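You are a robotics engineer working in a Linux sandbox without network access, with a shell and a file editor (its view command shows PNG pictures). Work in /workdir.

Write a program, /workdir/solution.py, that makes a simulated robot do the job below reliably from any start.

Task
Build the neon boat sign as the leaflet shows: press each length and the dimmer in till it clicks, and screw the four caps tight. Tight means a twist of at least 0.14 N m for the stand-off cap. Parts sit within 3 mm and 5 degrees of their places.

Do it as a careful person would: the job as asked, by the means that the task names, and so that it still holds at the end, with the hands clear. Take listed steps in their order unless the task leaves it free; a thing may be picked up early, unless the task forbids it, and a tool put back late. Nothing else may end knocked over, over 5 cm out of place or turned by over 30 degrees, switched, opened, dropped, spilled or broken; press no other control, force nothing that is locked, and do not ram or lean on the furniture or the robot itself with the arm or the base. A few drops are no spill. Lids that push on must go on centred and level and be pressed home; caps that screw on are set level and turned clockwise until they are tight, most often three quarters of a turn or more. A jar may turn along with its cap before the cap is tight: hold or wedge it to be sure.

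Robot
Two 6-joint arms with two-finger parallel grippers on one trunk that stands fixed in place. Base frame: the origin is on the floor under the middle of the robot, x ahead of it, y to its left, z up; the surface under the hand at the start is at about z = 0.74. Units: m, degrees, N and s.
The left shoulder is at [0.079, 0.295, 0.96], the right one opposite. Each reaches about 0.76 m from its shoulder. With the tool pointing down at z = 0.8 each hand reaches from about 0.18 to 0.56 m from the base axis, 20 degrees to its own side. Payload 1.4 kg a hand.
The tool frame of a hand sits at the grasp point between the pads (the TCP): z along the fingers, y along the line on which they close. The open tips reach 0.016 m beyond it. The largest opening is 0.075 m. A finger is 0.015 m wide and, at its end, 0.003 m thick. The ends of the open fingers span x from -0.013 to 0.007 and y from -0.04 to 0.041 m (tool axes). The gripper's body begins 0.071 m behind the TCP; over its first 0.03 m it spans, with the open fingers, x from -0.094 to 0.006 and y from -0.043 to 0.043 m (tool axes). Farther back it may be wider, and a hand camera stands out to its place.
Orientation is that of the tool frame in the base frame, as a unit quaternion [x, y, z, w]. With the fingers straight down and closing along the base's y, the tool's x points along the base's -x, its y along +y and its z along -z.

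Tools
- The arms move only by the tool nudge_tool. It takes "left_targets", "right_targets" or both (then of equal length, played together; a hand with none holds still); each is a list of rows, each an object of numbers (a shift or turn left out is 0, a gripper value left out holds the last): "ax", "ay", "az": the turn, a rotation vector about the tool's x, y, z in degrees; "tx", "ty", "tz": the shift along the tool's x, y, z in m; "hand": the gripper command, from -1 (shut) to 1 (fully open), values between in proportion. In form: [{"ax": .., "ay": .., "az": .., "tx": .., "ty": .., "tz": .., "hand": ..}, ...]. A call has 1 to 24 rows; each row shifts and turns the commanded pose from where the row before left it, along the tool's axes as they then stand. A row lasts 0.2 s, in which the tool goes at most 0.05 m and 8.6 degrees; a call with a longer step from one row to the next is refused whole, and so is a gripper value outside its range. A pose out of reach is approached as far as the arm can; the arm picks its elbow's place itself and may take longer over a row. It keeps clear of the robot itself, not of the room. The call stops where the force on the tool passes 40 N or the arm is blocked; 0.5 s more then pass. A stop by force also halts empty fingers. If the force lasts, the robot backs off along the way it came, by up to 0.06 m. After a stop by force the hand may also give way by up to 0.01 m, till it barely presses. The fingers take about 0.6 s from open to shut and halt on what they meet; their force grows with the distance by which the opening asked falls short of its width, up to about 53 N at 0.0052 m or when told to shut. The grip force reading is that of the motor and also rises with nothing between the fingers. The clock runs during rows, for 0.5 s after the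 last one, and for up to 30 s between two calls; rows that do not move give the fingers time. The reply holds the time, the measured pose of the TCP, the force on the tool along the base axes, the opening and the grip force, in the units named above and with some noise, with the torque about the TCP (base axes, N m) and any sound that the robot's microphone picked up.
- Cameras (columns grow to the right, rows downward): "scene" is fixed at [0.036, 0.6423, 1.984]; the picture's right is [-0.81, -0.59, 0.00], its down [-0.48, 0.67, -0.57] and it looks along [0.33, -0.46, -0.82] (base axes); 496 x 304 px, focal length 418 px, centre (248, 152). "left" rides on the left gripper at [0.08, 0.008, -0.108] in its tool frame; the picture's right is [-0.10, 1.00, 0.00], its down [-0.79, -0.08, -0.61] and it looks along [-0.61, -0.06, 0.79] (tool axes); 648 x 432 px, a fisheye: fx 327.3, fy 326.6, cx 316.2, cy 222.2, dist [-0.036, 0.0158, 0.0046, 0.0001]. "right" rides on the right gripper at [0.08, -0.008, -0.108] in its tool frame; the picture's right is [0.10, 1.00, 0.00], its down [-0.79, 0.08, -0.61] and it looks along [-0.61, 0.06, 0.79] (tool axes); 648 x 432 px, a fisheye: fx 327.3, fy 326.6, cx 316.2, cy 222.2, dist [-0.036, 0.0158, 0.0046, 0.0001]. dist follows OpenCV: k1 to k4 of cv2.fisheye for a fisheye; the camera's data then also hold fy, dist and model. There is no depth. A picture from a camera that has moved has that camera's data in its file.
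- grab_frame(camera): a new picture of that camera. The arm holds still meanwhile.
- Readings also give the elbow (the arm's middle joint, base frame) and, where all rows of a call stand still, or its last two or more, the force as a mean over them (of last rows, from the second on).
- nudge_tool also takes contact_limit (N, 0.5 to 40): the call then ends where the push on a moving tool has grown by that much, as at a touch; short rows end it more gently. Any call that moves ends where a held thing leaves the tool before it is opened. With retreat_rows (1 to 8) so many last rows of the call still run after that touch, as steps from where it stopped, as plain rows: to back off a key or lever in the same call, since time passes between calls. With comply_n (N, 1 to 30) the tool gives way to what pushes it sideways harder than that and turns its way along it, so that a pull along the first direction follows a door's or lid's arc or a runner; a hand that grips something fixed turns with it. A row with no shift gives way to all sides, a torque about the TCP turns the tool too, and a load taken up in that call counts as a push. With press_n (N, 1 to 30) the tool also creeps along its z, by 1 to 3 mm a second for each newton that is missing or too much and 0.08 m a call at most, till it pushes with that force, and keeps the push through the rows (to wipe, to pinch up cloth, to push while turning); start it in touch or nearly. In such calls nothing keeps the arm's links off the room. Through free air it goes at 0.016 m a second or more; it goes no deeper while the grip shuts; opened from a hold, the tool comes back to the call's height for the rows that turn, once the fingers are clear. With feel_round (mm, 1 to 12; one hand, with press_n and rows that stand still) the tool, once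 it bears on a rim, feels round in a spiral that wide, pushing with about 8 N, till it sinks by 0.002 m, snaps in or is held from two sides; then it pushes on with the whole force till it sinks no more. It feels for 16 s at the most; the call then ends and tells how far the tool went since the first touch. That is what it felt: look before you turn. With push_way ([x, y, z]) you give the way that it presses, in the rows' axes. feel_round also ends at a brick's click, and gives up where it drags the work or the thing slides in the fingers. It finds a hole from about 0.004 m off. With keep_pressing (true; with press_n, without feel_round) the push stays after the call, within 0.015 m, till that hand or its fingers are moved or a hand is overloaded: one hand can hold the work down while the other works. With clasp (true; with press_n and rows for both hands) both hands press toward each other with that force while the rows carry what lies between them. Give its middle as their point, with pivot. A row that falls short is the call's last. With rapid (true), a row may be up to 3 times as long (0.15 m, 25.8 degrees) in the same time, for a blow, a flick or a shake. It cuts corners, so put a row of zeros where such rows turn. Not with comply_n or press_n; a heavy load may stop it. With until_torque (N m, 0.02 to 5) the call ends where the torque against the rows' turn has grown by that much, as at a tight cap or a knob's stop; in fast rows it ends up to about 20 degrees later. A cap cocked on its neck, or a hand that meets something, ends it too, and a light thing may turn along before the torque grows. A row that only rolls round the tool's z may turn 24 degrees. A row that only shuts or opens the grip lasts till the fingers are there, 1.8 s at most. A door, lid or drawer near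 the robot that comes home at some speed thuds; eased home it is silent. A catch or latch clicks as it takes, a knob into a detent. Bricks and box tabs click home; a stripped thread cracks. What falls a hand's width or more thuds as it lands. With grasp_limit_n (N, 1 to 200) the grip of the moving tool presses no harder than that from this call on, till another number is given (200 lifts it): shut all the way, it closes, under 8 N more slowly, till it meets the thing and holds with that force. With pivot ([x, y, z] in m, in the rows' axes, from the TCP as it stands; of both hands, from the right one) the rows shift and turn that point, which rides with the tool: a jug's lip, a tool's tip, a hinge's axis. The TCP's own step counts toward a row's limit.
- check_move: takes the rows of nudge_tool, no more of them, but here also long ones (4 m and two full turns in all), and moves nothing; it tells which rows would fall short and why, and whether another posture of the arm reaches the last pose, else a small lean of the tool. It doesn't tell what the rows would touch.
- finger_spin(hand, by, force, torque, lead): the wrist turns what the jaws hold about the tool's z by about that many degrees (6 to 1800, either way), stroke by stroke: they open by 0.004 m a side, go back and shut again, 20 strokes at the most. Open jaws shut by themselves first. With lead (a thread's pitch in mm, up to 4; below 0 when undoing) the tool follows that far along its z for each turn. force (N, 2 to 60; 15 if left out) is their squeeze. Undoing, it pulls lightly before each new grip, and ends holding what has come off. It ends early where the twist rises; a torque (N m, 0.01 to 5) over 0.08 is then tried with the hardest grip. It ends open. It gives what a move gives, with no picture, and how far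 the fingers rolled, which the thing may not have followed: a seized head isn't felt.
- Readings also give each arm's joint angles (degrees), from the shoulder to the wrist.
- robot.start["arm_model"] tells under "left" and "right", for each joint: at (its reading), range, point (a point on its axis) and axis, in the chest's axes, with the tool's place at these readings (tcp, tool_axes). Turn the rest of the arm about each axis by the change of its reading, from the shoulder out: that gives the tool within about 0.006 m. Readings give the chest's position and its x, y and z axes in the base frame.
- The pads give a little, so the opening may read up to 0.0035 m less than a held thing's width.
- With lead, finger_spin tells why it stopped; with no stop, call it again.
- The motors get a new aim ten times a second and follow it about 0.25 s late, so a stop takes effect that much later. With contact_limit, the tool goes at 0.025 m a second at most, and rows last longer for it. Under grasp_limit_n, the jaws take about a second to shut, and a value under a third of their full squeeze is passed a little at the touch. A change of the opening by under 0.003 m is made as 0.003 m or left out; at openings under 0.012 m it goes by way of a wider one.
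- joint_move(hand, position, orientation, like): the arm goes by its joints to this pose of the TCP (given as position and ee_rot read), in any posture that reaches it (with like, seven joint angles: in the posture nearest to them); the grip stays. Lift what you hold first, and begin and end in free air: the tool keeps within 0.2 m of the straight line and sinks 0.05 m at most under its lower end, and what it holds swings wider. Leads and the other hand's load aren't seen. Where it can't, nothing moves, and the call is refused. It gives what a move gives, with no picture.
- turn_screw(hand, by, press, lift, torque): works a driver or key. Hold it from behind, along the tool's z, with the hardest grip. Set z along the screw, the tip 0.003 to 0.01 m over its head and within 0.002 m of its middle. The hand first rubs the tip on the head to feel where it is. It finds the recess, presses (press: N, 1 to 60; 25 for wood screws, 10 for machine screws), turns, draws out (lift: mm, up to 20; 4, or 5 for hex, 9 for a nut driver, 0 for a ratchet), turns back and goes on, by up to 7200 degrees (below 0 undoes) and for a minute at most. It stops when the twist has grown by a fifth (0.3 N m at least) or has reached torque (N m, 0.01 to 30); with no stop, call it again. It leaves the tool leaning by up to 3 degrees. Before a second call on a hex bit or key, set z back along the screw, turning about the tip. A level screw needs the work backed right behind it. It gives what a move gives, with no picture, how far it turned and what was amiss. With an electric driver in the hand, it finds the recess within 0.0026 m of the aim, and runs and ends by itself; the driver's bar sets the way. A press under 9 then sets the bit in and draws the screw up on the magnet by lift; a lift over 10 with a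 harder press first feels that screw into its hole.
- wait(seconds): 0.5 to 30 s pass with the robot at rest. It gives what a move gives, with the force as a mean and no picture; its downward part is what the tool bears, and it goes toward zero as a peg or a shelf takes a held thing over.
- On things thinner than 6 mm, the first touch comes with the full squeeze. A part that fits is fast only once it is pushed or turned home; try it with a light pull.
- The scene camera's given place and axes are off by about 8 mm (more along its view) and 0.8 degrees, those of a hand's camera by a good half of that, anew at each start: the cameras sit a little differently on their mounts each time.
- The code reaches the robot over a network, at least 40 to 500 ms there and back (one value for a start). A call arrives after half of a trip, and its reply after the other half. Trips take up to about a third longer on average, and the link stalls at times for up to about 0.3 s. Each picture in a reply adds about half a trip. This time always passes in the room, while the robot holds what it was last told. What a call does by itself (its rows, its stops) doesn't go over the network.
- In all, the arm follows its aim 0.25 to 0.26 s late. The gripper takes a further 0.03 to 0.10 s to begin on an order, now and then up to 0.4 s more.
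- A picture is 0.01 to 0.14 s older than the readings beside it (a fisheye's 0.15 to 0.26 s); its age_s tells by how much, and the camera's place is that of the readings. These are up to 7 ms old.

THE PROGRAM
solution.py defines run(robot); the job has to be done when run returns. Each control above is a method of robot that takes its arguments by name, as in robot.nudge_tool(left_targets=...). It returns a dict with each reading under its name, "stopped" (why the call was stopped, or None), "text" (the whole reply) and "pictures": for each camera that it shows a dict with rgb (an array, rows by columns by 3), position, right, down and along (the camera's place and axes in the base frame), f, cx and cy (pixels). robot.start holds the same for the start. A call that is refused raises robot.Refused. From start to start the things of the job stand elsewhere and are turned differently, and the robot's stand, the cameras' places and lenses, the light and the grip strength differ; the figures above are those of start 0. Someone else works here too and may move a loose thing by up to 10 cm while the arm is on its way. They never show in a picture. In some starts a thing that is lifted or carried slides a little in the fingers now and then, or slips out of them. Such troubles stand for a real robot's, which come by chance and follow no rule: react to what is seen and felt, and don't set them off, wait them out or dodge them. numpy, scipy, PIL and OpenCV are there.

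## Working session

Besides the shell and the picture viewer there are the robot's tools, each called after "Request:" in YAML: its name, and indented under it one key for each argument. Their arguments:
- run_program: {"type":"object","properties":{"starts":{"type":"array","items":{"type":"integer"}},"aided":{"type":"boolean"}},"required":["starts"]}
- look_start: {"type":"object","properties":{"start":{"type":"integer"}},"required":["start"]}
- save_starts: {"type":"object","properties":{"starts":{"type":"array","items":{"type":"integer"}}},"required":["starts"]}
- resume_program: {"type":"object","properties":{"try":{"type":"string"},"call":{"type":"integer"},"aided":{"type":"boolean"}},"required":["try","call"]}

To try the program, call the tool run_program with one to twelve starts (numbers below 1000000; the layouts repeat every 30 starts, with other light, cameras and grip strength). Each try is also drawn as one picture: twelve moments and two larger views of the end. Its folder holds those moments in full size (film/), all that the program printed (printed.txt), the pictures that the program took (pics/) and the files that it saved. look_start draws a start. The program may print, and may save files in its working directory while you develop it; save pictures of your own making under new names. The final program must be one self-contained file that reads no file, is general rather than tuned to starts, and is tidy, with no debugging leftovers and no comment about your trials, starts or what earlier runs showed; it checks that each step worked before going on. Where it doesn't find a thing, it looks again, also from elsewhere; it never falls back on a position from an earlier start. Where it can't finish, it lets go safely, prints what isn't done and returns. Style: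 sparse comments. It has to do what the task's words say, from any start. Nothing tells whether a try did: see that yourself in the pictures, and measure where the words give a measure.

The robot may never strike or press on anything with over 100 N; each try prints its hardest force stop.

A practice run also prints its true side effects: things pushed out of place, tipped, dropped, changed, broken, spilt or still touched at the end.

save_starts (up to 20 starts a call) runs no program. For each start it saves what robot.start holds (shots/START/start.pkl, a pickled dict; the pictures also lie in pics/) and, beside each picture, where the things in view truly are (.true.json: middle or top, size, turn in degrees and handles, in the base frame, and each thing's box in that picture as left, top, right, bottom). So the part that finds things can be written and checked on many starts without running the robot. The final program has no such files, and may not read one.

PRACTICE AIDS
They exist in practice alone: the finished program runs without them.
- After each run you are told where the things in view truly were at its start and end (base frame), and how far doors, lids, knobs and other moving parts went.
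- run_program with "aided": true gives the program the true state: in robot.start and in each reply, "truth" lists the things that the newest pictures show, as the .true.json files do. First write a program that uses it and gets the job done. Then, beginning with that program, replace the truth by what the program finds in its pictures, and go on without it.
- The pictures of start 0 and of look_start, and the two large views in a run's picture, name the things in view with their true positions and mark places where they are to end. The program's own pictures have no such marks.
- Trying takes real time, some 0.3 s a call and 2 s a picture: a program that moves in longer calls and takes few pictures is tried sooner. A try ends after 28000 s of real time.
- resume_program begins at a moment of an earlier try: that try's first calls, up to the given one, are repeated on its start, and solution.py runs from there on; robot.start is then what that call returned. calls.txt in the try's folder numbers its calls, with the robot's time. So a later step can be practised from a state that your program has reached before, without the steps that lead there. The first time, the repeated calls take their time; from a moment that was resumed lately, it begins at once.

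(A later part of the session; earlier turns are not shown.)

```bash
cd /workdir; diff tmp/solution_037.py tmp/solution_038.py; grep -n '^class \|^def \|    def ' solution.py
```

```text
285c285
<     cap.on_rim.upright = cap
---
>     cap.on_rim.upright, cap.on_rim.length = cap, cap.height
1353,1355c1353,1357
<     if len(shape.line) == 1:
<         count = 15 if shape.name == 'cap' else 1
<         return np.zeros((count, 3)), 12 * np.arange(count), np.full(count, shape.width), np.ones(count)
---
>     if shape.name == 'cap':
>         return np.zeros((15, 3)), 12 * np.arange(15), np.full(15, shape.width), np.ones(15)
>     if shape.name == 'standing cap':  # across its middle; beside an obstacle, off its middle or by its faces
>         sites = np.array([(0, 0, 0), (-4.5, 0, 0), (4.5, 0, 0), (0, -6, 0), (0, 6, 0)]) * MM
>         return sites, np.where(sites[:, 1], 90, 0), np.where(sites[:, 1], shape.length, shape.width), np.ones(len(sites))
1574c1576
<             return cheapest([self.flip(), self.rake()])
---
>             return cheapest([self.flip(), self.rake()]) or self.carry(False)
1651c1653,1654
<         for arm, cost in zip(self.arms, self.picks):
---
>         for arm, picks in zip(self.arms, self.picks):
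>             cost = np.where(grasps.sites.any(1), np.inf, picks)  # only a grip across its middle turns it over
1728c1731
<         """Forgets what has been heard. A pop before any click means that a part near the hand has come out of its clips."""
---
>         """Forgets what has been heard. After a pop before any click, the part nearest the hand may be out of its clips."""
1731c1734,1735
<             min(seated, key=lambda p: norm(apply(self.bench.board @ p.seat, p.shape.line) - self.sounds[0][1]).min()).state = 'loose'
---
>             nearest = min(seated, key=lambda p: norm(apply(self.bench.board @ p.seat, p.shape.line) - self.sounds[0][1]).min())
>             nearest.state, nearest.tries = 'doubtful', 0
2503a2508,2510
>         if place.state == 'doubtful' and place.tries > 3:  # had it come out of its clips, it would have clicked by now
>             place.state = 'seated'
>             return
2518c2525
<             if place.state == 'loose':
---
>             if place.state in ('loose', 'doubtful'):
19:class Trouble(Exception):
25:def pose(rot=None, pos=(0.0, 0.0, 0.0)):
32:def turn(axis, degrees):
42:def inv(m):
47:def apply(m, points):
54:def twist(x):
58:def untwist(m):
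62:def shifted(m, offset):
68:def flat_pose(x, y, z, yaw):
72:def yaw_of(m):
76:def unit(v):
80:def norm(v):
84:def angle_between(a, b):
88:def blend(a, b, count):
95:def grid(*axes):
110:def arm_root(hand):
114:def link_frames(hand, q):
121:def forward(hand, q):
125:def inverse(hand, m):
144:def jacobian(hand, q, point=None):
152:def off_body(hand, q):
159:def weight_torque(hand, q):
170:def read_joints(hand, reply):
189:def resample(line, step):
195:def filleted(corners, radius):
207:def tangents(line):
211:def sweep(line, section):
216:def in_view(eye, points, cores, lead=0.012):
222:class Shape:
225:    def __init__(self, name, colour, rings, line, width, turns=(0,)):
241:    def outline(self, eye):
250:    def span(self, hold):
254:    def squashed(self, grasp, scale):
260:def make_length(name, colour, path, turns=(0,)):
270:def make_straight(name, colour, length):
274:def make_dimmer():
280:def make_cap():
289:def make_stud():
295:def edges_of(ring):
308:class Place:
311:    def __init__(self, shape, x, y, clips=(), yaw=0):
317:def make_places():
356:def finger(points, side, opening):
370:def sample(image, at):
377:def disc(radius):
381:def table_gain(rgb, otherwise):
389:def membership(hue, saturation, value, colour, shade):
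399:class Picture:
400:    def __init__(self, shot, gain, mount, opening):
407:    def rgb(self):
411:    def hsv(self):
414:    def shrink(self):
420:    def set_mount(self, mount):
431:    def place(self, tool):
434:    def project(self, points):
440:    def mask(self, colour, shade=0.0):
446:    def pixels(self, frame, points):
450:def plane_points(half, step, z=0.0):
457:def profiles(picture, to_camera, points, across, reach):
465:def summit(strength, choice, steps):
471:def measure_edges(picture, to_camera, points, across, reach, inside, clear):
481:def measure_lines(picture, to_camera, points, across, reach, widths, clear):
495:def variances(spreads):
499:class Fit:
503:    def __init__(self, measure, guess, spreads, reaches, pivot=(0, 0, 0), start=None, swell=0.001):
526:def outline_in(picture, frame, shape):
534:def shape_edges(picture, frame, shape, reach, clear=None):
543:def fit_shape(pictures, shape, guess, spreads, reaches, pivot=(0, 0, 0), start=None):
548:def fit_mount(hand, pictures):
550:    def outline(picture):
560:    def backdrop(picture):
563:    def measure(to_camera, reach):
583:def printed_lines(places):
589:def board_rim():
596:def covered(picture, solids):
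606:def fit_board(picture, places, guess, spreads, reaches, held=(), start=None):
615:    def measure(frame, reach):
634:def best_match(image, anchors, patterns, weights):
642:def spun(points, yaws):
646:def align_board(picture, places, guess):
660:def find_board_near(picture, places, guesses):
667:def search_board(picture, places):
694:class Thing:
697:    def __init__(self, shape, frame, distance=0.6):
702:def is_raised(frame):
706:def settled(frame):
711:def pattern(shape):
724:def fit_resting(picture, shape, guess, reaches=(8, 5, 3, 3)):
726:    def fit(shape, yaw=0):
741:def shows_hole(picture, frame):
748:def likeliest(ways, expected=None):
752:def shows_crease(picture, shape, frame):
760:def top_view(picture, height):
769:def tint(shape):
773:def find_parts(picture, shapes, skip, level=TABLE_Z):
800:def match_blob(picture, kinds, image, cells, level):
817:def is_whole(picture, shape, frame):
827:def coverage(picture, shape, frame):
858:def sag(hand, q):
863:def true_tool(hand, errors, sagged):
868:class Arm:
871:    def __init__(self, robot, hand, sounds):
879:    def band(self, q):
884:    def hear(self, reply):
887:    def read(self, reply):
893:    def tool_at(self, q):
897:    def tool(self):
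900:    def sagged_joints(self, tools):
905:    def joints(self, tools):
912:    def near(self, tool, offset):
920:    def send(self, aims, opening=None, opening_row=0, **options):
948:    def jump(self, q):
962:    def lead(self, q, way):
967:    def learn_friction(self, step):
972:    def glide(self, path, opening=None, **options):
989:    def miss(self, tool, q=None):
993:    def step_to(self, tool, weights):
995:        def solve(parts, miss):
1005:    def creep(self, step):
1016:    def ease(self, tool, weights=LOOSE):
1019:    def settle(self, tool, weights=LOOSE, within=1.8, tries=4):
1026:    def nod(self, q, depth):
1030:    def raised(self, tool, height):
1036:    def sink_to(self, tool, beyond):
1039:    def aiming_weights(self, points):
1047:    def pushes(self, q, point, force, most, slants=PUSHES):
1057:    def steady_force(self, point):
1061:    def push(self, point, force):
1069:    def grip(self, opening, **options):
1076:    def look(self):
1087:class Calibration:
1090:    def __init__(self, arms):
1093:    def add(self, picture, fit):
1101:    def move_board(self, seen):
1107:    def solve(self, rounds):
1110:        def misses(hand, errors, board):
1139:def hand_points():
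1156:def fingers(opening):
1161:def fixtures(place):
1174:class Relief:
1177:    def __init__(self, bench, without=None):
1196:    def cells(self, points):
1200:    def room_below(self, layer, points):
1204:    def clearance(self, arm, tools, opening):
1213:class Bench:
1214:    def __init__(self, calibration):
1220:    def board(self):
1223:    def off_board(self, points):
1226:    def hidden(self, eyes, thing):
1233:    def past_board(self, picture, thing):
1241:    def is_on_table(self, points):
1246:    def near(self, things, radius):
1253:    def near_things(self, radius, without=None):
1256:    def remove(self, thing):
1261:    def without(self, thing):
1266:    def forget(self, thing):
1270:    def note(self, picture, stray=None):
1287:    def strays(self, picture, shape):
1289:        def share_over(thing, place):
1306:    def clutter(self):
1313:    def free_spots(self, shape, thing=None):
1327:def is_gone(picture, thing):
1333:def apart(a, b):
1351:def grip_sites(shape, askew):
1368:def lowest_pad(pitch):
1374:class Grasps:
1377:    def __init__(self, shape, askew=False):
1405:def grip_flaws(shape, sites):
1420:def touches_for(shape):
1434:def pokes_for(shape, pitches=PITCHES):
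1449:def weakness(arm, tools, wanted):
1456:def strain(arm, tools, lift=HOVER):
1469:def clearances(relief, arm, tools, openings, wanted):
1479:def rate(relief, arm, tools, openings):
1484:def rate_seats(bench, relief, arm, place, holds):
1500:def lever(shape, sites):
1506:def repeats(failed, arm, holds):
1512:def diverse(cost, grasps, count):
1523:def set_down(shape, hold, tip=0):
1530:def homeward(arm, frame):
1534:class Move:
1538:    def __init__(self, kind, cost, arm, thing, hold, squared=None, opening=0, spot=None):
1544:def cheapest(moves):
1548:def plan_press(bench, arms, place, failed):
1561:class Planner:
1564:    def __init__(self, bench, arms, thing, place, failed=()):
1570:    def seating(self, arm):
1574:    def best(self):
1588:    def direct(self, arm):
1593:    def has_room(self, lies, way, length):
1597:    def rake(self, later=0):
1626:    def roll(self, lies):
1641:    def rolls_easily(self, lies):
1646:    def picks(self):
1651:    def flip(self):
1660:    def carry(self, last):
1690:def plan_move(bench, arms, thing, place, failed):
1714:class Cell:
1717:    def __init__(self, robot):
1727:    def clicked(self):
1730:    def listen_anew(self):
1738:    def load(self, tools):
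1741:    def route(self, arm, goal):
1743:        def room(q):
1760:    def park(self, arm):
1765:    def travel(self, arm, tools, opening=None):
1776:    def view(self, arm, point, distance, wish=(0, -10, 0), room=0.04, rate_eyes=None):
1795:    def view_part(self, arm, thing, rate_eyes):
1799:    def view_from_above(self, arm, thing):
1802:    def nearest_arm(self, point):
1805:    def survey(self):
1820:    def find_mount(self, arm, pictures):
1833:    def add_board_view(self, picture):
1843:    def board_views(self, arm):
1850:    def find_board_again(self, arm):
1861:    def calibrate(self, arm, pictures):
1882:def way_out(tool):
1888:def fingertips(arm):
1892:def bear_on(arm, touch):
1900:def fills_grip(arm, span):
1904:def least_share(thing):
1909:class Handler(Cell):
1912:    def widest_opening(self, arm, tool, least):
1920:    def confirm(self, thing, picture, fit):
1931:    def find_foot(self, thing, contrary):
1933:        def rate_eyes(eyes):
1946:    def overlook(self, arm, thing, tool):
1958:    def locate(self, thing, picture, leeway=0.012):
1974:    def approach(self, move):
1993:    def roll_over(self, move):
2010:    def rake_in(self, move):
2028:    def close_on(self, arm, shape, lies, hold, leeway, deep=False):
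2044:    def take(self, move):
2051:    def lift(self, arm, thing, grasp):
2058:    def span(self):
2061:    def check_hold(self, arm, picture):
2063:        def attempt(scale, spreads, reaches):
2068:        def doubt(attempted):
2085:    def back_out(self, arm):
2090:    def let_go(self, arm, opening):
2095:    def lower(self, arm, spot, tip=0):
2105:    def note_set_down(self, shape, lies):
2110:    def put(self, arm, spot):
2116:    def set_aside(self, arm):
2138:def key_points(place):
2143:def line_of_sight(arm, board):
2149:class Fitter(Handler):
2150:    def sight(self, arm, board, picture=None, just_seen=False):
2163:    def come_over(self, arm, tool, above, opening=None):
2172:    def hover(self, arm, seat):
2178:    def line_up(self, arm, place, board, seat):
2185:    def gauge(self, arm, place, board, seat):
2194:    def press(self, arm, middle):
2200:    def push_till_click(self, arm, pushes):
2206:    def note_click(self, place):
2212:    def bring(self, arm, place):
2221:    def leave(self, arm, place, board):
2226:    def seat(self, arm, places):
2249:    def lies_in_place(self, place):
2269:    def press_again(self, move, place):
2304:def heading_and_pitch(tool):
2308:def longest_stroke(relief, arm, seat, hold):
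2316:class CapFitter(Fitter):
2317:    def approach(self, move):
2327:    def room_to_swing(self, arm, cap):
2340:    def tip_down(self, arm, spot, pitch, resting):
2348:    def turn_over(self, arm):
2360:    def set_on_stud(self, arm, place):
2376:    def choose_stroke(self, place):
2388:    def sight_cap(self, arm, place, board):
2399:    def grip_cap(self, arm, place, tool):
2414:    def stroke(self, arm, axis, degrees):
2427:    def screw_tight(self, place):
2461:class Lost(Trouble):
2465:class Job(CapFitter):
2466:    def __init__(self, robot):
2470:    def choices(self, places):
2472:        def rank(pair):
2482:    def plan(self, places):
2492:    def search(self, places):
2506:    def fasten(self, place):
2521:    def advance(self, places):
2545:    def give_up_hold(self, arm):
2548:    def clear_hand(self, arm):
2558:    def recover(self):
2568:    def fill(self, places):
2589:    def inspect(self):
2601:    def build(self):
2611:def run(robot):
```

```bash
cd /workdir; cmp solution.py tmp/solution_038.py && echo same; cmp tmp/mock5.txt tmp/mock5b.txt; tail -3 tmp/mock5b.txt; sed -n '1345,1420p;1520,1712p' solution.py
```

```text
same
EASY_ROLL = 3.2  # the cost up to which a length is rolled where it lies
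BY_ENDS = 0.5
RAKING = 6  # what a rake costs at least
SPREAD = np.linspace(0.013, 0.063, 6)  # openings by which one finger draws a length from its side onto its foot


def grip_sites(shape, askew):
    """Where a part can be gripped: points, the headings of the pads there, the spans between them, and the room to an end."""
    if shape.name == 'cap':
        return np.zeros((15, 3)), 12 * np.arange(15), np.full(15, shape.width), np.ones(15)
    if shape.name == 'standing cap':  # across its middle; beside an obstacle, off its middle or by its faces
        sites = np.array([(0, 0, 0), (-4.5, 0, 0), (4.5, 0, 0), (0, -6, 0), (0, 6, 0)]) * MM
        return sites, np.where(sites[:, 1], 90, 0), np.where(sites[:, 1], shape.length, shape.width), np.ones(len(sites))
    line = resample(shape.line, 0.002)
    picks = np.unique(np.linspace(2, len(line) - 3, min(len(line) - 4, 19 if askew else 25)).round().astype(int))
    headings = np.degrees(np.arctan2(*tangents(line)[picks, 1::-1].T))
    sites = line[picks], headings, np.full(len(picks), shape.width), 0.002 * np.minimum(picks, len(line) - 1 - picks)
    if 0 < shape.length < (0.055 if askew else SHORT):
        ends = np.outer((0, -1, 1), (0, 0.3 * shape.width - 0.0002, 0)), [90] * 3, [shape.length] * 3, [1] * 3
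        return [np.concatenate([across, lengthwise[:1 + 2 * askew]]) for across, lengthwise in zip(sites, ends)]
    return sites


def lowest_pad(pitch):
    """How far ahead of the tool's origin the lower part of a pad lies, and how far below it the pad ends."""
    pad = PAD @ (turn(1, -pitch) @ DOWN).T
    return pad[pad[:, 2] < pad[:, 2].min() + 0.0065, 0].mean(), -pad[:, 2].min()


class Grasps:
    """Tool poses in a part's frame, before and after the fingers have squared it up, with openings and costs."""

    def __init__(self, shape, askew=False):
        rolls, skews = (ROLLS, SKEWS if len(shape.line) > 1 else (0,)) if askew else ((0,), (0,))
        pitches = PITCHES + (28, 37, 44, 50, 54) * askew
        tips = (0.0025, 0.0058) if shape.radius < 0.04 else (0.0025,)
        sites = grip_sites(shape, askew)
        site, about, pitch, roll, skew, tip = grid(range(len(sites[0])), (0, 180), pitches, rolls, skews, tips).T
        sites, headings, span, room = (a[site.astype(int)] for a in sites)
        by_ends = span > shape.width
        roll, skew = roll * np.sqrt(0.012 / span), np.where(by_ends, 0.3 * skew, skew)
        slant, sine, cosine = np.sin(np.radians(abs(roll))), np.sin(np.radians(abs(skew))), np.cos(np.radians(skew))
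        across = (span + np.where(pitch > 30, 0.018, 0.011) * sine) / cosine
        opening = np.round(across + 2 * GAP, 3)
        high = tip > 0.0055
        tip = np.maximum(tip + 0.002 * by_ends, 0.0012 + (GAP + 0.0027) * slant)
        bite = shape.height - tip - across * slant  # of the upper finger
        ahead, below = np.array([*map(lowest_pad, pitches)])[(pitch[:, None] == pitches).argmax(1)].T
        rise = (tip + across / 2 * slant - 0.007) / np.cos(np.radians(roll)) + below
        centre = pose(turn(2, headings), sites + 0.007 * UP)
        hand = pose(turn(2, about)) @ pose(turn(1, -pitch) @ DOWN, np.c_[-ahead, 0 * rise, rise])
        cost = (((pitch - 5) / 38) ** 2 + 2 * (pitch > 50) + high + (skew / np.where(pitch > 30, 12, 14)) ** 2 + (roll / 9) ** 2
                + 3 * (bite < 0.0045) + (norm(sites - shape.centre) / 0.06) ** 2)
        end_on = (by_ends.any() and not askew) * ((pitch - 20).clip(0) / 12) ** 2  # the camera then sees little of it
        cost += np.where(by_ends, BY_ENDS + 2 * sites.any(1) + (skew / 7) ** 2, grip_flaws(shape, sites) + end_on)
        sound = (bite > (0.0028 if shape.name == 'cap' else 0.004)) & (room > across / 2 * sine + 0.003) & (opening < WIDE_OPEN)
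        self.tools, self.squared = (centre @ pose(turn(2, skew) @ turn(0, roll)) @ hand)[sound], (centre @ hand)[sound]
        self.sites, self.opening, self.cost = sites[sound], opening[sound], cost[sound]


def grip_flaws(shape, sites):
    """Costs for gripping in a tight bend or at the very end."""
    if len(shape.line) == 1:
        return 0
    line, (sites, back) = resample(shape.line, 0.002), np.unique(sites, axis=0, return_inverse=True)
    near = norm(sites[:, None] - line) < 0.008
    along = tangents(line)
    bend = np.array([angle_between(along[n][0], along[n][-1]) for n in near])
    return ((bend / 40) ** 2 + 0.25 * (8 - near.sum(1)).clip(0) ** 1.5)[back.ravel()]


grasps_for = functools.lru_cache(4)(Grasps)


@functools.cache
def touches_for(shape):
    return chosen


def set_down(shape, hold, tip=0):
    """The tool's pose, from a spot on the table, at which the held part (tipped by pitching the hand) or a finger meets it."""
    tipped = pose(Rotation.from_rotvec(-np.radians(tip) * hold[:3, 1]).as_matrix()) @ pose(None, -shape.height / 2 * UP)
    points = apply(tipped, np.r_[shape.points, apply(hold, fingers(shape.span(hold) + 0.003))])
    return shifted(tipped @ hold, -points[:, 2].min() * UP)


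def homeward(arm, frame):
    return (arm_root(arm.hand) - frame[:3, 3]) * (1, 1, 0)


class Move:
    """What an arm is to do with a part: 'seat' it, 'roll' it onto its foot, 'carry' it to a spot on the table,
    'rake' it nearer, 'flip' it over, or press it home, by a 'poke' or a 'regrip'."""

    def __init__(self, kind, cost, arm, thing, hold, squared=None, opening=0, spot=None):
        self.kind, self.cost, self.arm, self.thing = kind, cost, arm, thing
        self.hold, self.squared, self.opening, self.spot = hold, squared, opening, spot
        self.origin = thing and thing.pose[:3, 3]


def cheapest(moves):
    return min((move for move in moves if move and np.isfinite(move.cost)), key=lambda move: move.cost, default=None)


def plan_press(bench, arms, place, failed):
    """Plans how to press a part that lies loose in its place; each kind of move that has failed counts against it."""
    shape, relief, moves = place.shape, Relief(bench), []
    grasps = grasps_for(shape)
    kinds = {'poke': pokes_for(shape), 'regrip': (grasps.tools, grasps.opening - 0.002, grasps.cost + lever(shape, grasps.sites) + 3)}
    for arm, (kind, (holds, openings, cost)) in itertools.product(arms, kinds.items()):
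        tools = bench.board @ place.seat @ holds
        cost = cost + rate(relief, arm, shifted(tools, (kind == 'poke') * MM * UP), openings) + repeats(failed, arm, holds)
        cost += weakness(arm, tools, np.isfinite(cost)) + sum(1.5 + (move.arm is arm) for move in failed if move.kind == kind)
        moves.append(Move(kind, cost.min(), arm, None, holds[cost.argmin()], opening=openings[cost.argmin()]))
    return cheapest(moves)


class Planner:
    """Plans the next move that brings a loose part to its place."""

    def __init__(self, bench, arms, thing, place, failed=()):
        self.bench, self.arms, self.thing, self.place, self.failed = bench, arms, thing, place, failed
        self.relief, self.emptied = Relief(bench), Relief(bench, thing)
        self.final = grasps_for(place.shape)
        self.seat_costs = {arm: self.final.cost + self.seating(arm) for arm in arms}

    def seating(self, arm):
        cost = rate_seats(self.bench, self.emptied, arm, self.place, self.final.tools)[0]
        return cost + lever(self.place.shape, self.final.sites) + repeats(self.failed, arm, self.final.tools)

    def best(self):
        if self.thing.shape is not self.place.shape and self.place.shape.name == 'cap':
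            return cheapest([self.flip(), self.rake()]) or self.carry(False)
        if self.thing.shape is not self.place.shape:
            roll = self.roll(self.thing.pose)
            if roll and roll.cost < EASY_ROLL + 2 * self.thing.carries:
                return roll
            return cheapest([self.carry(False) or roll, self.rake()])
        direct = None if is_raised(self.thing.pose) else cheapest(map(self.direct, self.arms))
        least = min(cost.min() for cost in self.seat_costs.values())
        if direct and direct.cost < least + 3 + 2 * self.thing.carries:
            return direct
        return cheapest([direct, self.carry(True), self.rake(least + 2.5)]) or self.carry(False)

    def direct(self, arm):
        cost = rate(self.relief, arm, self.thing.pose @ self.final.tools, self.final.opening) + self.seat_costs[arm]
        best = cost.argmin()
        return Move('seat', cost[best], arm, self.thing, self.final.tools[best], self.final.squared[best], self.final.opening[best])

    def has_room(self, lies, way, length):
        swept = apply(lies, self.thing.shape.line)[:, None] + np.outer(np.arange(0, length, 0.004), way)
        return self.emptied.room_below(self.emptied.fine, swept.reshape(-1, 3)) > -0.002 and self.bench.is_on_table(swept)

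    def rake(self, later=0):
        """For a part near the end of an arm's reach: the shut fingers reach over it and draw it in."""
        lies, shape, moves = self.thing.pose, self.thing.shape, []
        arm = min(self.arms, key=lambda arm: norm(homeward(arm, lies)))
        home, sites = homeward(arm, lies), shape.line[len(shape.line) // 2 % 3::3]
        if norm(home) < 0.6 or is_raised(lies):
            return None
        site, beyond, pitch, spin = grid(range(len(sites)), shape.width / 2 + np.array([4, 8, 12, 17, 23]) * MM,
                                         (24, 35, 44, 51, 57), (0, -45, 45, -70, 70, -90, 90)).T
        sites, hands = sites[site.astype(int)], pose(turn(1, -pitch) @ DOWN @ turn(2, spin))
        points = apply(hands, fingers(0))
        lowest = points[np.arange(len(points)), points[..., 2].argmin(1)]
        hands = shifted(hands, np.c_[beyond, 0 * beyond, 0 * beyond + 0.002] - lowest)
        for heading in (0, -18, 18, -36, 36):
            outward = turn(2, np.degrees(np.arctan2(-home[1], -home[0])) + heading)
            length = next((d for d in (0.07, 0.055, 0.04, 0.025) if self.has_room(lies, -outward[:, 0], d + 0.022)), 0)
            if length:
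                starts, way = pose(outward, apply(lies, sites)) @ hands, -length * outward[:, 0]
                cost = (strain(arm, starts) + strain(arm, shifted(starts, way))) / 2 + repeats(self.failed, arm, inv(lies) @ starts)
                for part in (0, 0.35, 0.7, 1):
                    cost[clearances(self.emptied, arm, shifted(starts, part * way), 0, np.isfinite(cost)) < 0] = np.inf
                propped = -clearances(self.relief, arm, starts, 0, np.isfinite(cost)).clip(None, 0)  # on the part, short of the table
                cost += (np.where(propped < shape.height - 0.002, (propped / 0.005) ** 2, np.inf) + ((pitch - 30) / 20) ** 2
                         + (spin / 120) ** 2 + beyond / 0.02 + (norm(sites - shape.centre) / 0.03) ** 2
                         + (heading / 30) ** 2 + (0.07 - length) / 0.02 + RAKING + later)
                start = starts[cost.argmin()]
                moves.append(Move('rake', cost.min(), arm, self.thing, inv(lies) @ start, spot=inv(lies) @ shifted(start, way)))
        return cheapest(moves)

    def roll(self, lies):
        shape = self.thing.shape
        if not self.has_room(lies, lies[:3, 1], 0.026):
            return None
        holds, cost = touches_for(shape)
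        tools, moves = shifted(lies @ holds, -0.003 * UP), []
        cost = cost + sum(1.5 for move in self.failed if move.kind == 'roll' and norm(move.origin - lies[:3, 3]) < 0.05)
        for arm in self.arms:
            cramped = (0.27 - norm(tools[:, :2, 3] - arm_root(arm.hand)[:2])).clip(0)  # there the shoulder presses askew
            costs = cost + (cramped / 0.04) ** 2 + strain(arm, tools) + repeats(self.failed, arm, holds)
            for opening in np.arange(SPREAD[0], SPREAD[-1] + 0.006, 0.005):
                costs[clearances(self.emptied, arm, tools, opening, np.isfinite(costs)) < 0] = np.inf
            moves.append(Move('roll', costs.min(), arm, self.thing, holds[costs.argmin()], opening=SPREAD[0]))
        return cheapest(moves)

    def rolls_easily(self, lies):
        roll = self.roll(lies)
        return roll and roll.cost < EASY_ROLL - 1

    def picks(self):
        grasps = grasps_for(self.thing.shape, True)
        return [rate(self.relief, arm, self.thing.pose @ grasps.tools, grasps.opening) + grasps.cost
                + repeats(self.failed, arm, grasps.tools) for arm in self.arms]

    def flip(self):
        grasps, moves = grasps_for(self.thing.shape, True), []
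        for arm, picks in zip(self.arms, self.picks):
            cost = np.where(grasps.sites.any(1), np.inf, picks)  # only a grip across its middle turns it over
            best = cost.argmin()
            moves.append(Move('flip', cost[best] + 2.5, arm, self.thing, grasps.tools[best], grasps.squared[best],
                              grasps.opening[best]))
        return cheapest(moves)

    def carry(self, last):
        """A move on the table: the last one before seating, or else one toward a handier spot."""
        shape, (spots, crowded) = self.thing.shape, self.bench.free_spots(self.thing.shape, self.thing)
        finals = [(arm, i) for arm in self.arms for i in diverse(self.seat_costs[arm], self.final, 4)]
        if not finals or not len(spots):
            return None
        if last:
            after = np.array([self.seat_costs[arm][i] + strain(arm, spots @ self.final.tools[i]) for arm, i in finals])
        else:
            root = arm_root(min(finals, key=lambda f: self.seat_costs[f[0]][f[1]])[0].hand)
            after = (abs(norm(spots[:, :2, 3] - root[:2]) - 0.36)[None] / 0.05) ** 1.5
        chance = self.thing.carries * np.random.default_rng(self.thing.carries).random(len(spots))
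        worth = after.min(0) + crowded + 2 * norm(spots[:, :2, 3] - self.thing.pose[:2, 3]) + chance
        order = np.argsort(worth)[:np.isfinite(worth).sum()]
        spots, worth, follow = spots[order], worth[order], after.argmin(0)[order]
        grasps, options = grasps_for(shape, True), []
        for arm, picks in zip(self.arms, self.picks):
            for index in diverse(picks, grasps, 4):
                hold = set_down(shape, grasps.squared[index])
                cost = picks[index] + worth + strain(arm, spots @ hold)
                options += [(cost[s], arm, index, hold, s) for s in np.argsort(cost)[:150] if np.isfinite(cost[s])]
        for cost, arm, index, hold, s in sorted(options, key=lambda o: o[0]):
            checks = [(arm, hold)] + [(a, self.final.tools[i]) for a, i in finals[follow[s]:follow[s] + last]]
            if (all(self.emptied.clearance(a, shifted(spots[s] @ h, MM * UP), shape.span(h) + 0.01) > 0 for a, h in checks)
                    and (shape is not shape.upright.on_side or self.rolls_easily(spots[s]))):
                return Move('carry', cost + 2.5, arm, self.thing, grasps.tools[index], grasps.squared[index],
                            grasps.opening[index], spots[s])
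        return None


def plan_move(bench, arms, thing, place, failed):
    """The next move for a part, or one that takes a neighbour out of its way if that is a great help."""
    move = Planner(bench, arms, thing, place, failed).best()
    cost = move.cost if move else np.inf
    neighbours = [t for t in bench.things if t is not thing and t.carries < 3 and apart(t, thing) < 0.07] if cost > 12 else []
    for other in sorted(neighbours, key=lambda other: apart(other, thing)):
        freed = Planner(bench.without(other), arms, thing, place, failed).best()
        if freed and freed.cost + 5 < cost:
            its_place = next(p for p in bench.places if p.shape is other.shape.upright)
            clearing = Planner(bench, arms, other, its_place, failed).carry(False)
            if clearing and clearing.cost < cost:
                return clearing
    return move


# ---------------------------------------------------------------- getting about and looking

HOME = np.array([0.0, 5, 5, 75, 0, 0])
GAZE = unit(np.array([0, -0.2, 1]))  # toward the free part of a hand's picture
FARTHER = np.array([0, 0.04, 0.09])
HIDDEN = 12  # the cost of a view in which the board hides a part
VIEW_ANGLES = grid(np.arange(-90, 91, 15), np.arange(-30, 46, 7.5), np.arange(-24, 25, 12))
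cmp: EOF on ‘tmp/mock5b.txt’ which is empty
```

```bash
cd /workdir; sed -n '1955,2136p;2300,2375p;2458,2622p' solution.py
```

```text
        self.travel(arm, [tools[cost.argmin()] if np.isfinite(cost.min()) else shifted(tool, HOVER * UP)], WIDE_OPEN)
        return arm.look()

    def locate(self, thing, picture, leeway=0.012):
        """Gives a part's pose as this picture shows it, and that pose's covariance."""
        expected = thing.pose
        ways = fit_resting(self.bench.past_board(picture, thing), thing.shape, expected, WIDE)
        shape, fit = likeliest(ways, thing.shape)
        self.confirm(thing, picture, fit)
        if shape is not thing.shape:
            thing.shape, thing.foot_known = shape, False
            raise Trouble('the %s rests on another side than expected' % shape.name)
        fit = next(fit for way, fit in ways if way is shape)
        lies = pose(expected[:3, :3], fit.pose[:3, 3]) if shape.name == 'cap' else fit.pose
        thing.pose = settled(lies)
        if norm(apply(expected, shape.line) - apply(thing.pose, shape.line)).max() > leeway:
            raise Trouble('the %s has moved' % shape.name)
        return lies, fit.covariance

    def approach(self, move):
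        """Brings the hand to just over a part, by two pictures; gives the part's pose as this arm sees it."""
        arm, thing, shape = move.arm, move.thing, move.thing.shape
        first = self.overlook(arm, thing, thing.pose @ move.hold)
        lies, covariance = self.locate(thing, first)
        tool = lies @ move.hold
        opening = move.opening if move.squared is None else self.widest_opening(arm, thing.pose @ move.hold, move.opening)
        way = way_out(tool)
        arm.glide(arm.joints(np.array([shifted(tool, 0.04 * way), arm.near(tool, 0.02 * way)])), opening)
        for reaches in ((8, 5, 3), WIDE):
            second = self.bench.past_board(arm.look(), thing)
            if is_raised(lies):
                fit = fit_shape([first, second], shape, lies, (0.006, 0.006, 0.006, 5, 5, 3), (12, *reaches))
            else:
                fit = fit_shape([second], shape, lies, covariance + variances(BETWEEN_LOOKS), reaches)
            if fit.share > 0.75 * least_share(thing) and norm(fit.pose[:3, 3] - lies[:3, 3]) < 0.015:
                return fit.pose
        raise Trouble('the %s has moved' % shape.name)

    def roll_over(self, move):
        """Sets one fingertip on a length that lies on its side and spreads the fingers, which tips it onto its foot."""
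        arm, thing = move.arm, move.thing
        lies = self.approach(move)
        touch = lies @ move.hold
        bear_on(arm, touch)
        self.bench.remove(thing)
        thing = Thing(thing.shape.upright, thing.pose @ pose(None, (0, 0.0135, 0)))
        self.bench.things.append(thing)
        arm.send(np.linspace(arm.aim, arm.aim + arm.nod(arm.q, 0.005), len(SPREAD))[1:], SPREAD[1:])
        onward = np.degrees(np.linalg.lstsq(jacobian(arm.hand, arm.q), np.r_[0.01 * lies[:3, 1], 0, 0, 0], 0.02)[0])
        for _ in range(3):
            if apply(inv(lies) @ arm.tool, fingers(arm.width))[:, 2].min() > 0.007:  # the fingertip is still on top
                arm.send(np.linspace(arm.aim, arm.aim + onward, 3)[1:])
        arm.glide(arm.joints(np.array([shifted(touch, height * UP) for height in (0.015, HOVER)])))
        self.locate(thing, self.overlook(arm, thing, shifted(touch, lies[:3, 1] * 0.012)), np.inf)

    def rake_in(self, move):
        """Sets the shut fingertips down beyond a part, and draws it toward the arm."""
        arm, thing = move.arm, move.thing
        picture = self.view_from_above(arm, thing)
        if picture:
            self.locate(thing, picture)
        start, end = thing.pose @ move.hold, thing.pose @ move.spot
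        self.travel(arm, [arm.raised(start, height) for height in (HOVER + 0.01, 0.025)], 0)
        arm.sink_to(start, RAKE_DEPTH)
        self.bench.forget(thing)
        thing.pose = shifted(thing.pose, 0.6 * (end - start)[:3, 3])
        self.last_seen = thing.pose[:3, 3]
        pressed = arm.joints(blend(start, end, 14)) + arm.nod(arm.q, RAKE_DEPTH)
        arm.glide(np.r_[pressed, arm.joints(np.array([shifted(end, height * UP) for height in (0, 0.02, HOVER)]))])
        picture = self.view_from_above(arm, thing)
        if picture:
            self.bench.note(picture)

    def close_on(self, arm, shape, lies, hold, leeway, deep=False):
        """Comes down around a part and grips it; gives how far the hand was off along its pads."""
        tool = lies @ hold
        arm.ease(tool)
        arm.settle(tool, tries=3)
        if deep:
            arm.sink_to(tool, 0.005)
        miss = arm.miss(tool)[:3]
        if max(abs(miss @ tool[:3, 1]), 1.4 * -miss[2], norm(miss) / 2) > leeway:
            raise Trouble('the fingers do not get round the %s' % shape.name)
        along_pads = untwist(inv(tool) @ arm.tool) * (1, 0, 1, 0, 1, 0)
        arm.grip(0, grasp_limit_n=GRIP_FORCE)
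        if not fills_grip(arm, shape.span(hold)):
            raise Trouble('the fingers have missed the %s' % shape.name)
        return twist(along_pads)

    def take(self, move):
        arm, thing = move.arm, move.thing
        raised = is_raised(thing.pose)
        deep = move.kind != 'seat' and not raised and angle_between(move.hold[:3, 2], -UP) > 30  # heights are less sure then
        off = self.close_on(arm, thing.shape, self.approach(move), move.hold, 0.009 if raised else 0.006, deep)
        self.lift(arm, thing, move.squared @ off)

    def lift(self, arm, thing, grasp):
        self.bench.remove(thing)
        self.held, self.grasp, self.first_grasp = thing, grasp, grasp
        arm.glide(arm.joints(np.array([shifted(arm.tool, HOVER * UP)])))
        self.check_hold(arm, arm.look())

    @property
    def span(self):
        return self.held.shape.span(self.grasp)

    def check_hold(self, arm, picture):
        """Finds how the part sits in the fingers; gives its pose and its shape as squashed by them."""
        def attempt(scale, spreads, reaches):
            shape = held.squashed(self.grasp, scale)
            return fit_shape([picture], shape, arm.tool @ inv(self.first_grasp), spreads, reaches,
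                             apply(self.grasp, (0, 0, 0.012)), arm.tool @ inv(self.grasp)), shape

        def doubt(attempted):
            return 4 * attempted[0].misfit * attempted[0].visible + attempted[0].surprise

        held = self.held.shape
        if not fills_grip(arm, self.span):
            raise Trouble('the %s has slipped out' % held.name)
        squash = (arm.width + 0.0008) / self.span
        scales = (1,) if held.name == 'cap' else (1, 0.96, 0.92) if squash > 0.85 else squash + np.array([0, -0.04, 0.04])
        wide = CAP_SLID if held.name == 'cap' else SLID
        best = min((attempt(s, IN_GRIP, r) for s in scales for r in ((4, 3, 3), (10, 6, 4, 3, 3))), key=doubt)
        slid = min((attempt(s, wide, (18, 14, 10, 6, 4, 3, 3)) for s in scales), key=doubt)
        better = slid[0].share > max(best[0].share + 0.08, 0.65 * (held.name == 'cap')) or best[0].surprise > 40
        if better and doubt(slid) < doubt(best) - 40:
            best, self.first_grasp = slid, inv(slid[0].pose) @ arm.tool
        self.grasp = inv(best[0].pose) @ arm.tool
        return best[0].pose, best[1]

    def back_out(self, arm):
        tool, way = arm.tool, way_out(arm.tool)
        arm.ease(shifted(tool, 0.008 * way))
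        arm.glide(arm.joints(np.array([shifted(tool, 0.016 * way), shifted(tool, 0.016 * way + 0.026 * UP)])))

    def let_go(self, arm, opening):
        self.held = None
        arm.grip(opening)
        self.back_out(arm)

    def lower(self, arm, spot, tip=0):
        shape = self.held.shape
        tool = spot @ set_down(shape, self.grasp, tip)
        self.travel(arm, [shifted(tool, HOVER * UP), arm.near(tool, 0.016 * UP)])
        self.check_hold(arm, arm.look())
        tool = spot @ set_down(shape, self.grasp, tip)
        arm.ease(shifted(tool, -0.006 * UP))
        if arm.miss(tool)[2] < -0.008:
            raise Trouble('something is in the way of the %s' % shape.name)

    def note_set_down(self, shape, lies):
        thing, self.held = self.held, None
        thing.shape, thing.pose, thing.distance, thing.foot_known = shape, flat_pose(*lies[:2, 3], TABLE_Z, yaw_of(lies)), 0.6, False
        self.bench.things.append(thing)

    def put(self, arm, spot):
        self.lower(arm, spot)
        opening = self.span + 0.012
        self.note_set_down(self.held.shape, arm.tool @ inv(self.grasp))
        self.let_go(arm, opening)

    def set_aside(self, arm):
        """Puts what the hand holds on a free spot of the table."""
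        shape = self.held.shape
        spots, crowded = self.bench.free_spots(shape)
        tools = spots @ set_down(shape, self.grasp)
        cost = crowded + strain(arm, tools) + 3 * norm(tools[:, :3, 3] - arm.tool[:3, 3]) + self.random.random(len(tools)) / 2
        best = np.argsort(cost)[:min(np.isfinite(cost).sum(), 300)]
        best = best[Relief(self.bench).clearance(arm, shifted(tools[best], 0.004 * UP), self.span + 0.012) > 0]
        if not len(best):
            raise Trouble('there is no room for the %s' % shape.name)
        self.put(arm, spots[best[0]])


# ---------------------------------------------------------------- fitting parts to the board

PRESSES = (23, 32, 38)  # N
ENTRY = 0.007  # how far over its seat a part meets the clips' lead-ins
ON_TOP = 0.008  # and how far over it the part rests on the clips
NUDGES = (0, -0.0017, 0.0017, -0.0032, 0.0032)
AMISS, OFF_STUD = 0.0035, 0.009  # a part lies amiss so far from its place; a cap that has been turned, only so far from its stud

SWING = np.linspace(48, -38, 9)  # pitches through which the hand swings back around a cap
SWINGS = pose(turn(1, -SWING) @ DOWN, 0.012 * UP) @ pose(None, (-0.0005, 0, -0.008))


def heading_and_pitch(tool):
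    return np.degrees(np.arctan2((-tool[0, 1], -tool[2, 0]), (tool[1, 1], -tool[2, 2])))


def longest_stroke(relief, arm, seat, hold):
    """A cap's poses along the longest clockwise turn that the hand can give it from this grip."""
    caps = seat @ pose(turn(2, -np.arange(0, 720, STROKE_STEP)))
    free = rate(relief, arm, caps @ hold, CAP_OPENING) < 3
    run = max(np.split(np.arange(len(free)), np.flatnonzero(~free)), key=len)[1:]
    return caps[run[max(len(run) - 20, 0) // 2:][:20]]


class CapFitter(Fitter):
    def approach(self, move):
        """Keeps the hand from taking a cap whose thread may have caught, as the board would come along."""
        lies = super().approach(move)
        for place in (place for place in self.bench.places if place.turned and place.shape is move.thing.shape.upright):
            if norm((self.bench.board @ place.seat - lies)[:2, 3]) < OFF_STUD:
                self.bench.remove(move.thing)
                place.state = 'loose' if place.state == 'empty' else place.state
                raise Trouble('the cap is on a stud already')
        return lies

    def room_to_swing(self, arm, cap):
        spots, crowded = self.bench.free_spots(cap)
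        spots = (spots[:, None] @ pose(turn(2, np.arange(0, 360, 30)))).reshape(-1, 4, 4)
        tools, relief = spots[:, None] @ SWINGS[::2], Relief(self.bench)
        cost = strain(arm, tools).max(1) + np.repeat(crowded, 12) + 2 * norm(spots[:, :3, 3] - arm.tool[:3, 3])
        shadows = apply(tools[:, -1], BODY_POINTS) * (1, 1, 0) + TABLE_Z * UP  # leaning back, the hand all but lies on the table
        cost += 10 * (relief.room_below(relief.coarse, shadows) < -0.005) + self.random.random(len(cost)) / 2
        best = np.argsort(cost)[:min(np.isfinite(cost).sum(), 1200)]
        best = best[relief.clearance(arm, shifted(tools[best], MM * UP), CAP_OPENING + 0.006).min(1) > 0]
        if not len(best):
            raise Trouble('there is no room to turn the cap over')
        return spots[best[0]]

    def tip_down(self, arm, spot, pitch, resting):
        """Sets the held cap down with the hand at this pitch, and opens the fingers around it."""
        heading, held_at = heading_and_pitch(self.grasp)
        self.lower(arm, spot @ pose(turn(2, -heading)), pitch - held_at)
        middle = apply(arm.tool @ inv(self.grasp), self.held.shape.points).mean(0)
        self.note_set_down(resting, flat_pose(*middle, heading_and_pitch(arm.tool)[0]))
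        arm.grip(CAP_OPENING)

    def turn_over(self, arm):
        """Lays the held cap on its other face, a quarter turn at a time; between them the open fingers keep it from rolling away."""
        thing, cap = self.held, self.held.shape.upright
        spot, held_at = self.room_to_swing(arm, cap), heading_and_pitch(self.grasp)[1]
        steps = [(held_at, cap.upturned)] * int(held_at > SWING[-1] + 10) + [(SWING[0], cap.on_rim)]
        for pitch, resting in steps if thing.shape is cap.upturned else ():
            self.tip_down(arm, spot, pitch, resting)
            arm.glide(arm.joints(shifted(thing.pose @ SWINGS[SWING < pitch], 0.004 * UP)))
            self.lift(arm, thing, SWINGS[-1] @ self.close_on(arm, resting, thing.pose, SWINGS[-1], 0.008))
        self.tip_down(arm, spot, SWING[0] if heading_and_pitch(self.grasp)[1] < SWING.mean() else SWING[-1], cap)
        self.back_out(arm)

    def set_on_stud(self, arm, place):
        """Feels for the stud's tip with the held cap, then lowers it at one spot after another till it drops over the stud."""
        board, seat, _ = self.bring(arm, place)
        for number, (along, across) in enumerate(CAP_NUDGES):
            ray = line_of_sight(arm, board)
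            aimed = shifted(seat, along * ray * (1, 1, 0) + across * np.cross(UP, ray))
            board = self.line_up(arm, place, board, aimed)
            arm.sink_to(board @ seat @ self.grasp, 0.001)
            board, (off, *_) = self.gauge(arm, place, board, seat)
            if number and off[2] < STUD.height - 0.0027 and norm(off[:2]) < 0.006:
                return self.leave(arm, place, board)
            farther = np.clip((STUD.height - off[2]) / ray[2], -0.006, 0.006)  # it rests on the stud's tip, which tells its distance
            self.grasp = self.first_grasp = inv(shifted(arm.tool @ inv(self.grasp), farther * board[:3, :3] @ ray)) @ arm.tool
            arm.sink_to(self.hover(arm, board @ aimed), 0)
        raise Trouble('the cap does not go onto its stud')

MISHAPS = (Trouble, ValueError, IndexError, cv2.error)


class Lost(Trouble):
    """No more of a kind of part can be found or reached."""


class Job(CapFitter):
    def __init__(self, robot):
        super().__init__(robot)
        self.move, self.failed = None, []

    def choices(self, places):
        """Pairs of a loose part and a place for it: parts on the board first, then the most promising, then the closest."""
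        def rank(pair):
            thing, place = pair
            misses = sum(norm(at - thing.pose[:3, 3]) < 0.02 for at in self.misses)
            beyond_reach = all(norm(homeward(arm, thing.pose)) > 0.75 for arm in self.arms.values())
            return (misses + 2 * beyond_reach - is_raised(thing.pose) * 1.6 + thing.misfits.count(place) - len(thing.misfits) / 2
                    + norm(thing.pose[:3, 3] - (self.bench.board @ place.seat)[:3, 3]) / 4)

        pairs = [(thing, place) for thing in self.bench.things for place in places if thing.shape.upright is place.shape]
        return [pair for pair in sorted(pairs, key=rank) if rank(pair) < 2.9]

    def plan(self, places):
        for thing, place in self.choices(places):
            self.last_seen = thing.pose[:3, 3]
            if thing.shape is place.shape.on_side and not thing.foot_known:
                self.find_foot(thing, sum(move.kind == 'roll' for move in self.failed) == 5)
            move = plan_move(self.bench, list(self.arms.values()), thing, place, self.failed)
            if move:
                return move, place
        return None

    def search(self, places):
        """Looks for a part that can be taken: from all sides where one was lost or last seen, then all over the table."""
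        shape = places[0].shape
        traces = [point[:2] for point in (self.dropped.get(shape), self.last_seen) if point is not None]
        spots = sorted(grid((0.28, 0.46, 0.64), np.arange(-0.63, 0.64, 0.18)), key=lambda spot: norm(spot - traces[0]))
        for spot, heading in [(spot, h) for spot in traces for h in (0, 60, -60)] + [(spot, h) for h in (0, 50) for spot in spots]:
            picture = self.view(self.nearest_arm(spot), (*spot, TABLE_Z + 0.01), 0.25, (heading, -10, 0))
            if picture:
                self.bench.note(picture, shape if shape in self.dropped else None)
                planned = self.plan(places)
                if planned or any(place.state == 'loose' for place in places):
                    return planned
        raise Lost('no %s can be found within reach' % shape.name)

    def fasten(self, place):
        place.tries += 1
        if place.state == 'doubtful' and place.tries > 3:  # had it come out of its clips, it would have clicked by now
            place.state = 'seated'
            return
        is_cap = place.shape.name == 'cap'
        if (not is_cap or place.tries > 1 and place.turned < CAUGHT_TURN) and not self.lies_in_place(place):
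            raise Trouble('the %s does not lie in its place' % place.shape.name)
        if is_cap:
            return self.screw_tight(place)
        self.move = plan_press(self.bench, self.arms.values(), place, self.failed)
        if not self.move:
            raise Trouble('there is no room to press the %s' % place.shape.name)
        self.press_again(self.move, place)

    def advance(self, places):
        """One move toward filling one of these like places."""
        planned = all(place.state == 'empty' for place in places) and (self.plan(places) or self.search(places))
        for place in places:
            if place.state in ('loose', 'doubtful'):
                return self.fasten(place)
        move, place = planned
        self.move = move
        if move.kind == 'roll':
            return self.roll_over(move)
        if move.kind == 'rake':
            self.failed.append(move)  # if it takes another, that had better be a different one
            return self.rake_in(move)
        self.take(move)
        if move.kind == 'carry':
            move.thing.carries += 1
            self.put(move.arm, move.spot)
        elif move.kind == 'flip':
            self.turn_over(move.arm)
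        elif place.shape.name == 'cap':
            self.set_on_stud(move.arm, place)
        else:
            self.seat(move.arm, [place] + [p for p in places if p is not place and p not in move.thing.misfits])

    def give_up_hold(self, arm):
        self.dropped[self.held.shape.upright], self.held = (arm.tool @ inv(self.grasp))[:3, 3], None

    def clear_hand(self, arm):
        if self.held and not fills_grip(arm, self.span):
            self.give_up_hold(arm)
        if Relief(self.bench).clearance(arm, arm.tool, arm.width) < 0.02:
            self.back_out(arm) if self.held else self.let_go(arm, arm.width + 0.008)
        if self.board_in_doubt:
            self.find_board_again(arm)
        if self.held:
            self.set_aside(arm)

    def recover(self):
        """Gets the hand empty and clear after a setback."""
        for _ in range(3):
            with contextlib.suppress(*MISHAPS):
                return self.clear_hand(self.busy)
        if self.held:
            self.give_up_hold(self.busy)
        with contextlib.suppress(*MISHAPS):
            self.let_go(self.busy, self.busy.width + 0.012)

    def fill(self, places):
        """Works at a step of the leaflet till its places are filled, or it has failed too often."""
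        self.failed, self.misses, setbacks = [], [], 0
        self.listen_anew()
        for place in places:
            place.tries = 0
        while setbacks < TRIES * len(places) and (unfilled := [p for p in places if p.state != 'seated' and p.tries < TRIES - 1]):
            if max(arm.reply['time_s'] for arm in self.arms.values()) > MOST_TIME:
                raise Trouble('the time is up')
            self.move = None
            try:
                self.advance(unfilled)
                setbacks += 0.25
            except Lost as lost:
                return
            except MISHAPS as trouble:
                print('Setback:', trouble)
                setbacks += 1
                self.failed += [self.move] if self.move else []
                self.recover()

    def inspect(self):
        """Looks over the board; a place that is seen to be bare has to be filled again."""
        places, counts = self.bench.places, 0
        for arm, x in itertools.product(self.arms.values(), (-0.05, 0.05)):
            picture = self.view(arm, self.bench.board[:3, 3] + (x, 0.06 * SIDE[arm.hand], 0), 0.27)
            fit = picture and fit_board(picture, places, self.bench.board, (0.004,) * 3 + (1,) * 3, (8, 5, 3, 3))
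            if fit and fit.share > 0.5:
                counts = counts + np.array([coverage(picture, p.shape, fit.pose @ p.seat) for p in places])
        for place, (shown, coloured) in zip(places, counts + np.zeros((len(places), 2))):
            if place.state != 'empty' and shown > 15 and coloured < 0.15 * shown:
                place.state, self.dropped[place.shape] = 'empty', (self.bench.board @ place.seat)[:3, 3]

    def build(self):
        self.survey()
        steps = [list(step) for _, step in itertools.groupby(self.bench.places, lambda place: place.shape)]
        for step in [step for step in steps[:-1] for _ in range(ROUNDS)] + steps:
            self.fill(step)
        self.inspect()
        for step in steps:
            self.fill(step)


def run(robot):
    job = Job(robot)
    try:
        job.build()
    except MISHAPS as trouble:
        print('Stopped:', trouble)
        job.recover()
    for arm in job.arms.values():
        with contextlib.suppress(*MISHAPS):
            job.park(arm)
    undone = [place.shape.name for place in job.bench.places if place.state != 'seated']
    print('Not done: ' + ', '.join(undone) if undone else 'The sign is built.')
```

```bash
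cd /workdir; ls -d */ | head -30; ls -ld --time-style=full-iso tries/* 2>/dev/null | tail -40; sed -n '272,294p;1805,1819p' solution.py; nproc
```

```text
__pycache__/
dev/
pics/
runs/
shots/
src/
start0/
tmp/


def make_dimmer():
    line = np.linspace((-0.025, 0, 0), (0.025, 0, 0), 13)
    section = resample(np.array([(-13, 0), (13, 0), (13, 15), (-13, 15), (-13, 0)]) * MM, 0.0041)[:-1]
    return Shape('dimmer', 'grey', sweep(line, section), line, 0.026, (0, 180))


def make_cap():
    rings = turn(2, np.arange(0, 360, 7.5)) @ (0.012, 0, 0) + np.linspace(0, 0.012, 3)[:, None, None] * UP
    cap = Shape('cap', 'steel', rings, np.zeros((1, 3)), 0.024, range(0, 360, 15))
    cap.upturned = copy.copy(cap)
    cap.on_rim = Shape('standing cap', 'steel', apply(pose(turn(1, 90), (-0.006, 0, 0.012)), rings), cap.line, cap.width)
    cap.on_rim.upright, cap.on_rim.length = cap, cap.height
    return cap


def make_stud():
    rim = turn(2, np.arange(0, 360, 30)) @ (MM, 0, 0)
    rings = np.array([radius * rim + z * MM * UP for radius, z in ((3.2, -2), (3.2, 2), (3.2, 5.8), (2, 7))])
    return Shape('stud', 'steel', rings, np.zeros((1, 3)), 0.0064)


    def survey(self):
        """Looks over the table, and calibrates each camera on its fingers and each arm on the board."""
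        pictures = []
        for arm in self.arms.values():
            side = SIDE[arm.hand]
            spots = ((0.36, 0.55), (0.6, 0.55), (0.6, 0.27), (0.33, 0.25), (0.3, 0), (0.47, 0))
            own = [p for p in (self.view(arm, (x, side * y, TABLE_Z), 0.37) for x, y in spots) if p]
            self.find_mount(arm, own)
            self.calibrate(arm, own)
            pictures += own
        for picture in pictures:
            picture.place(self.arms[picture.hand].tool_at(picture.q))
            self.bench.note(picture)
            picture.shrink()

2
```

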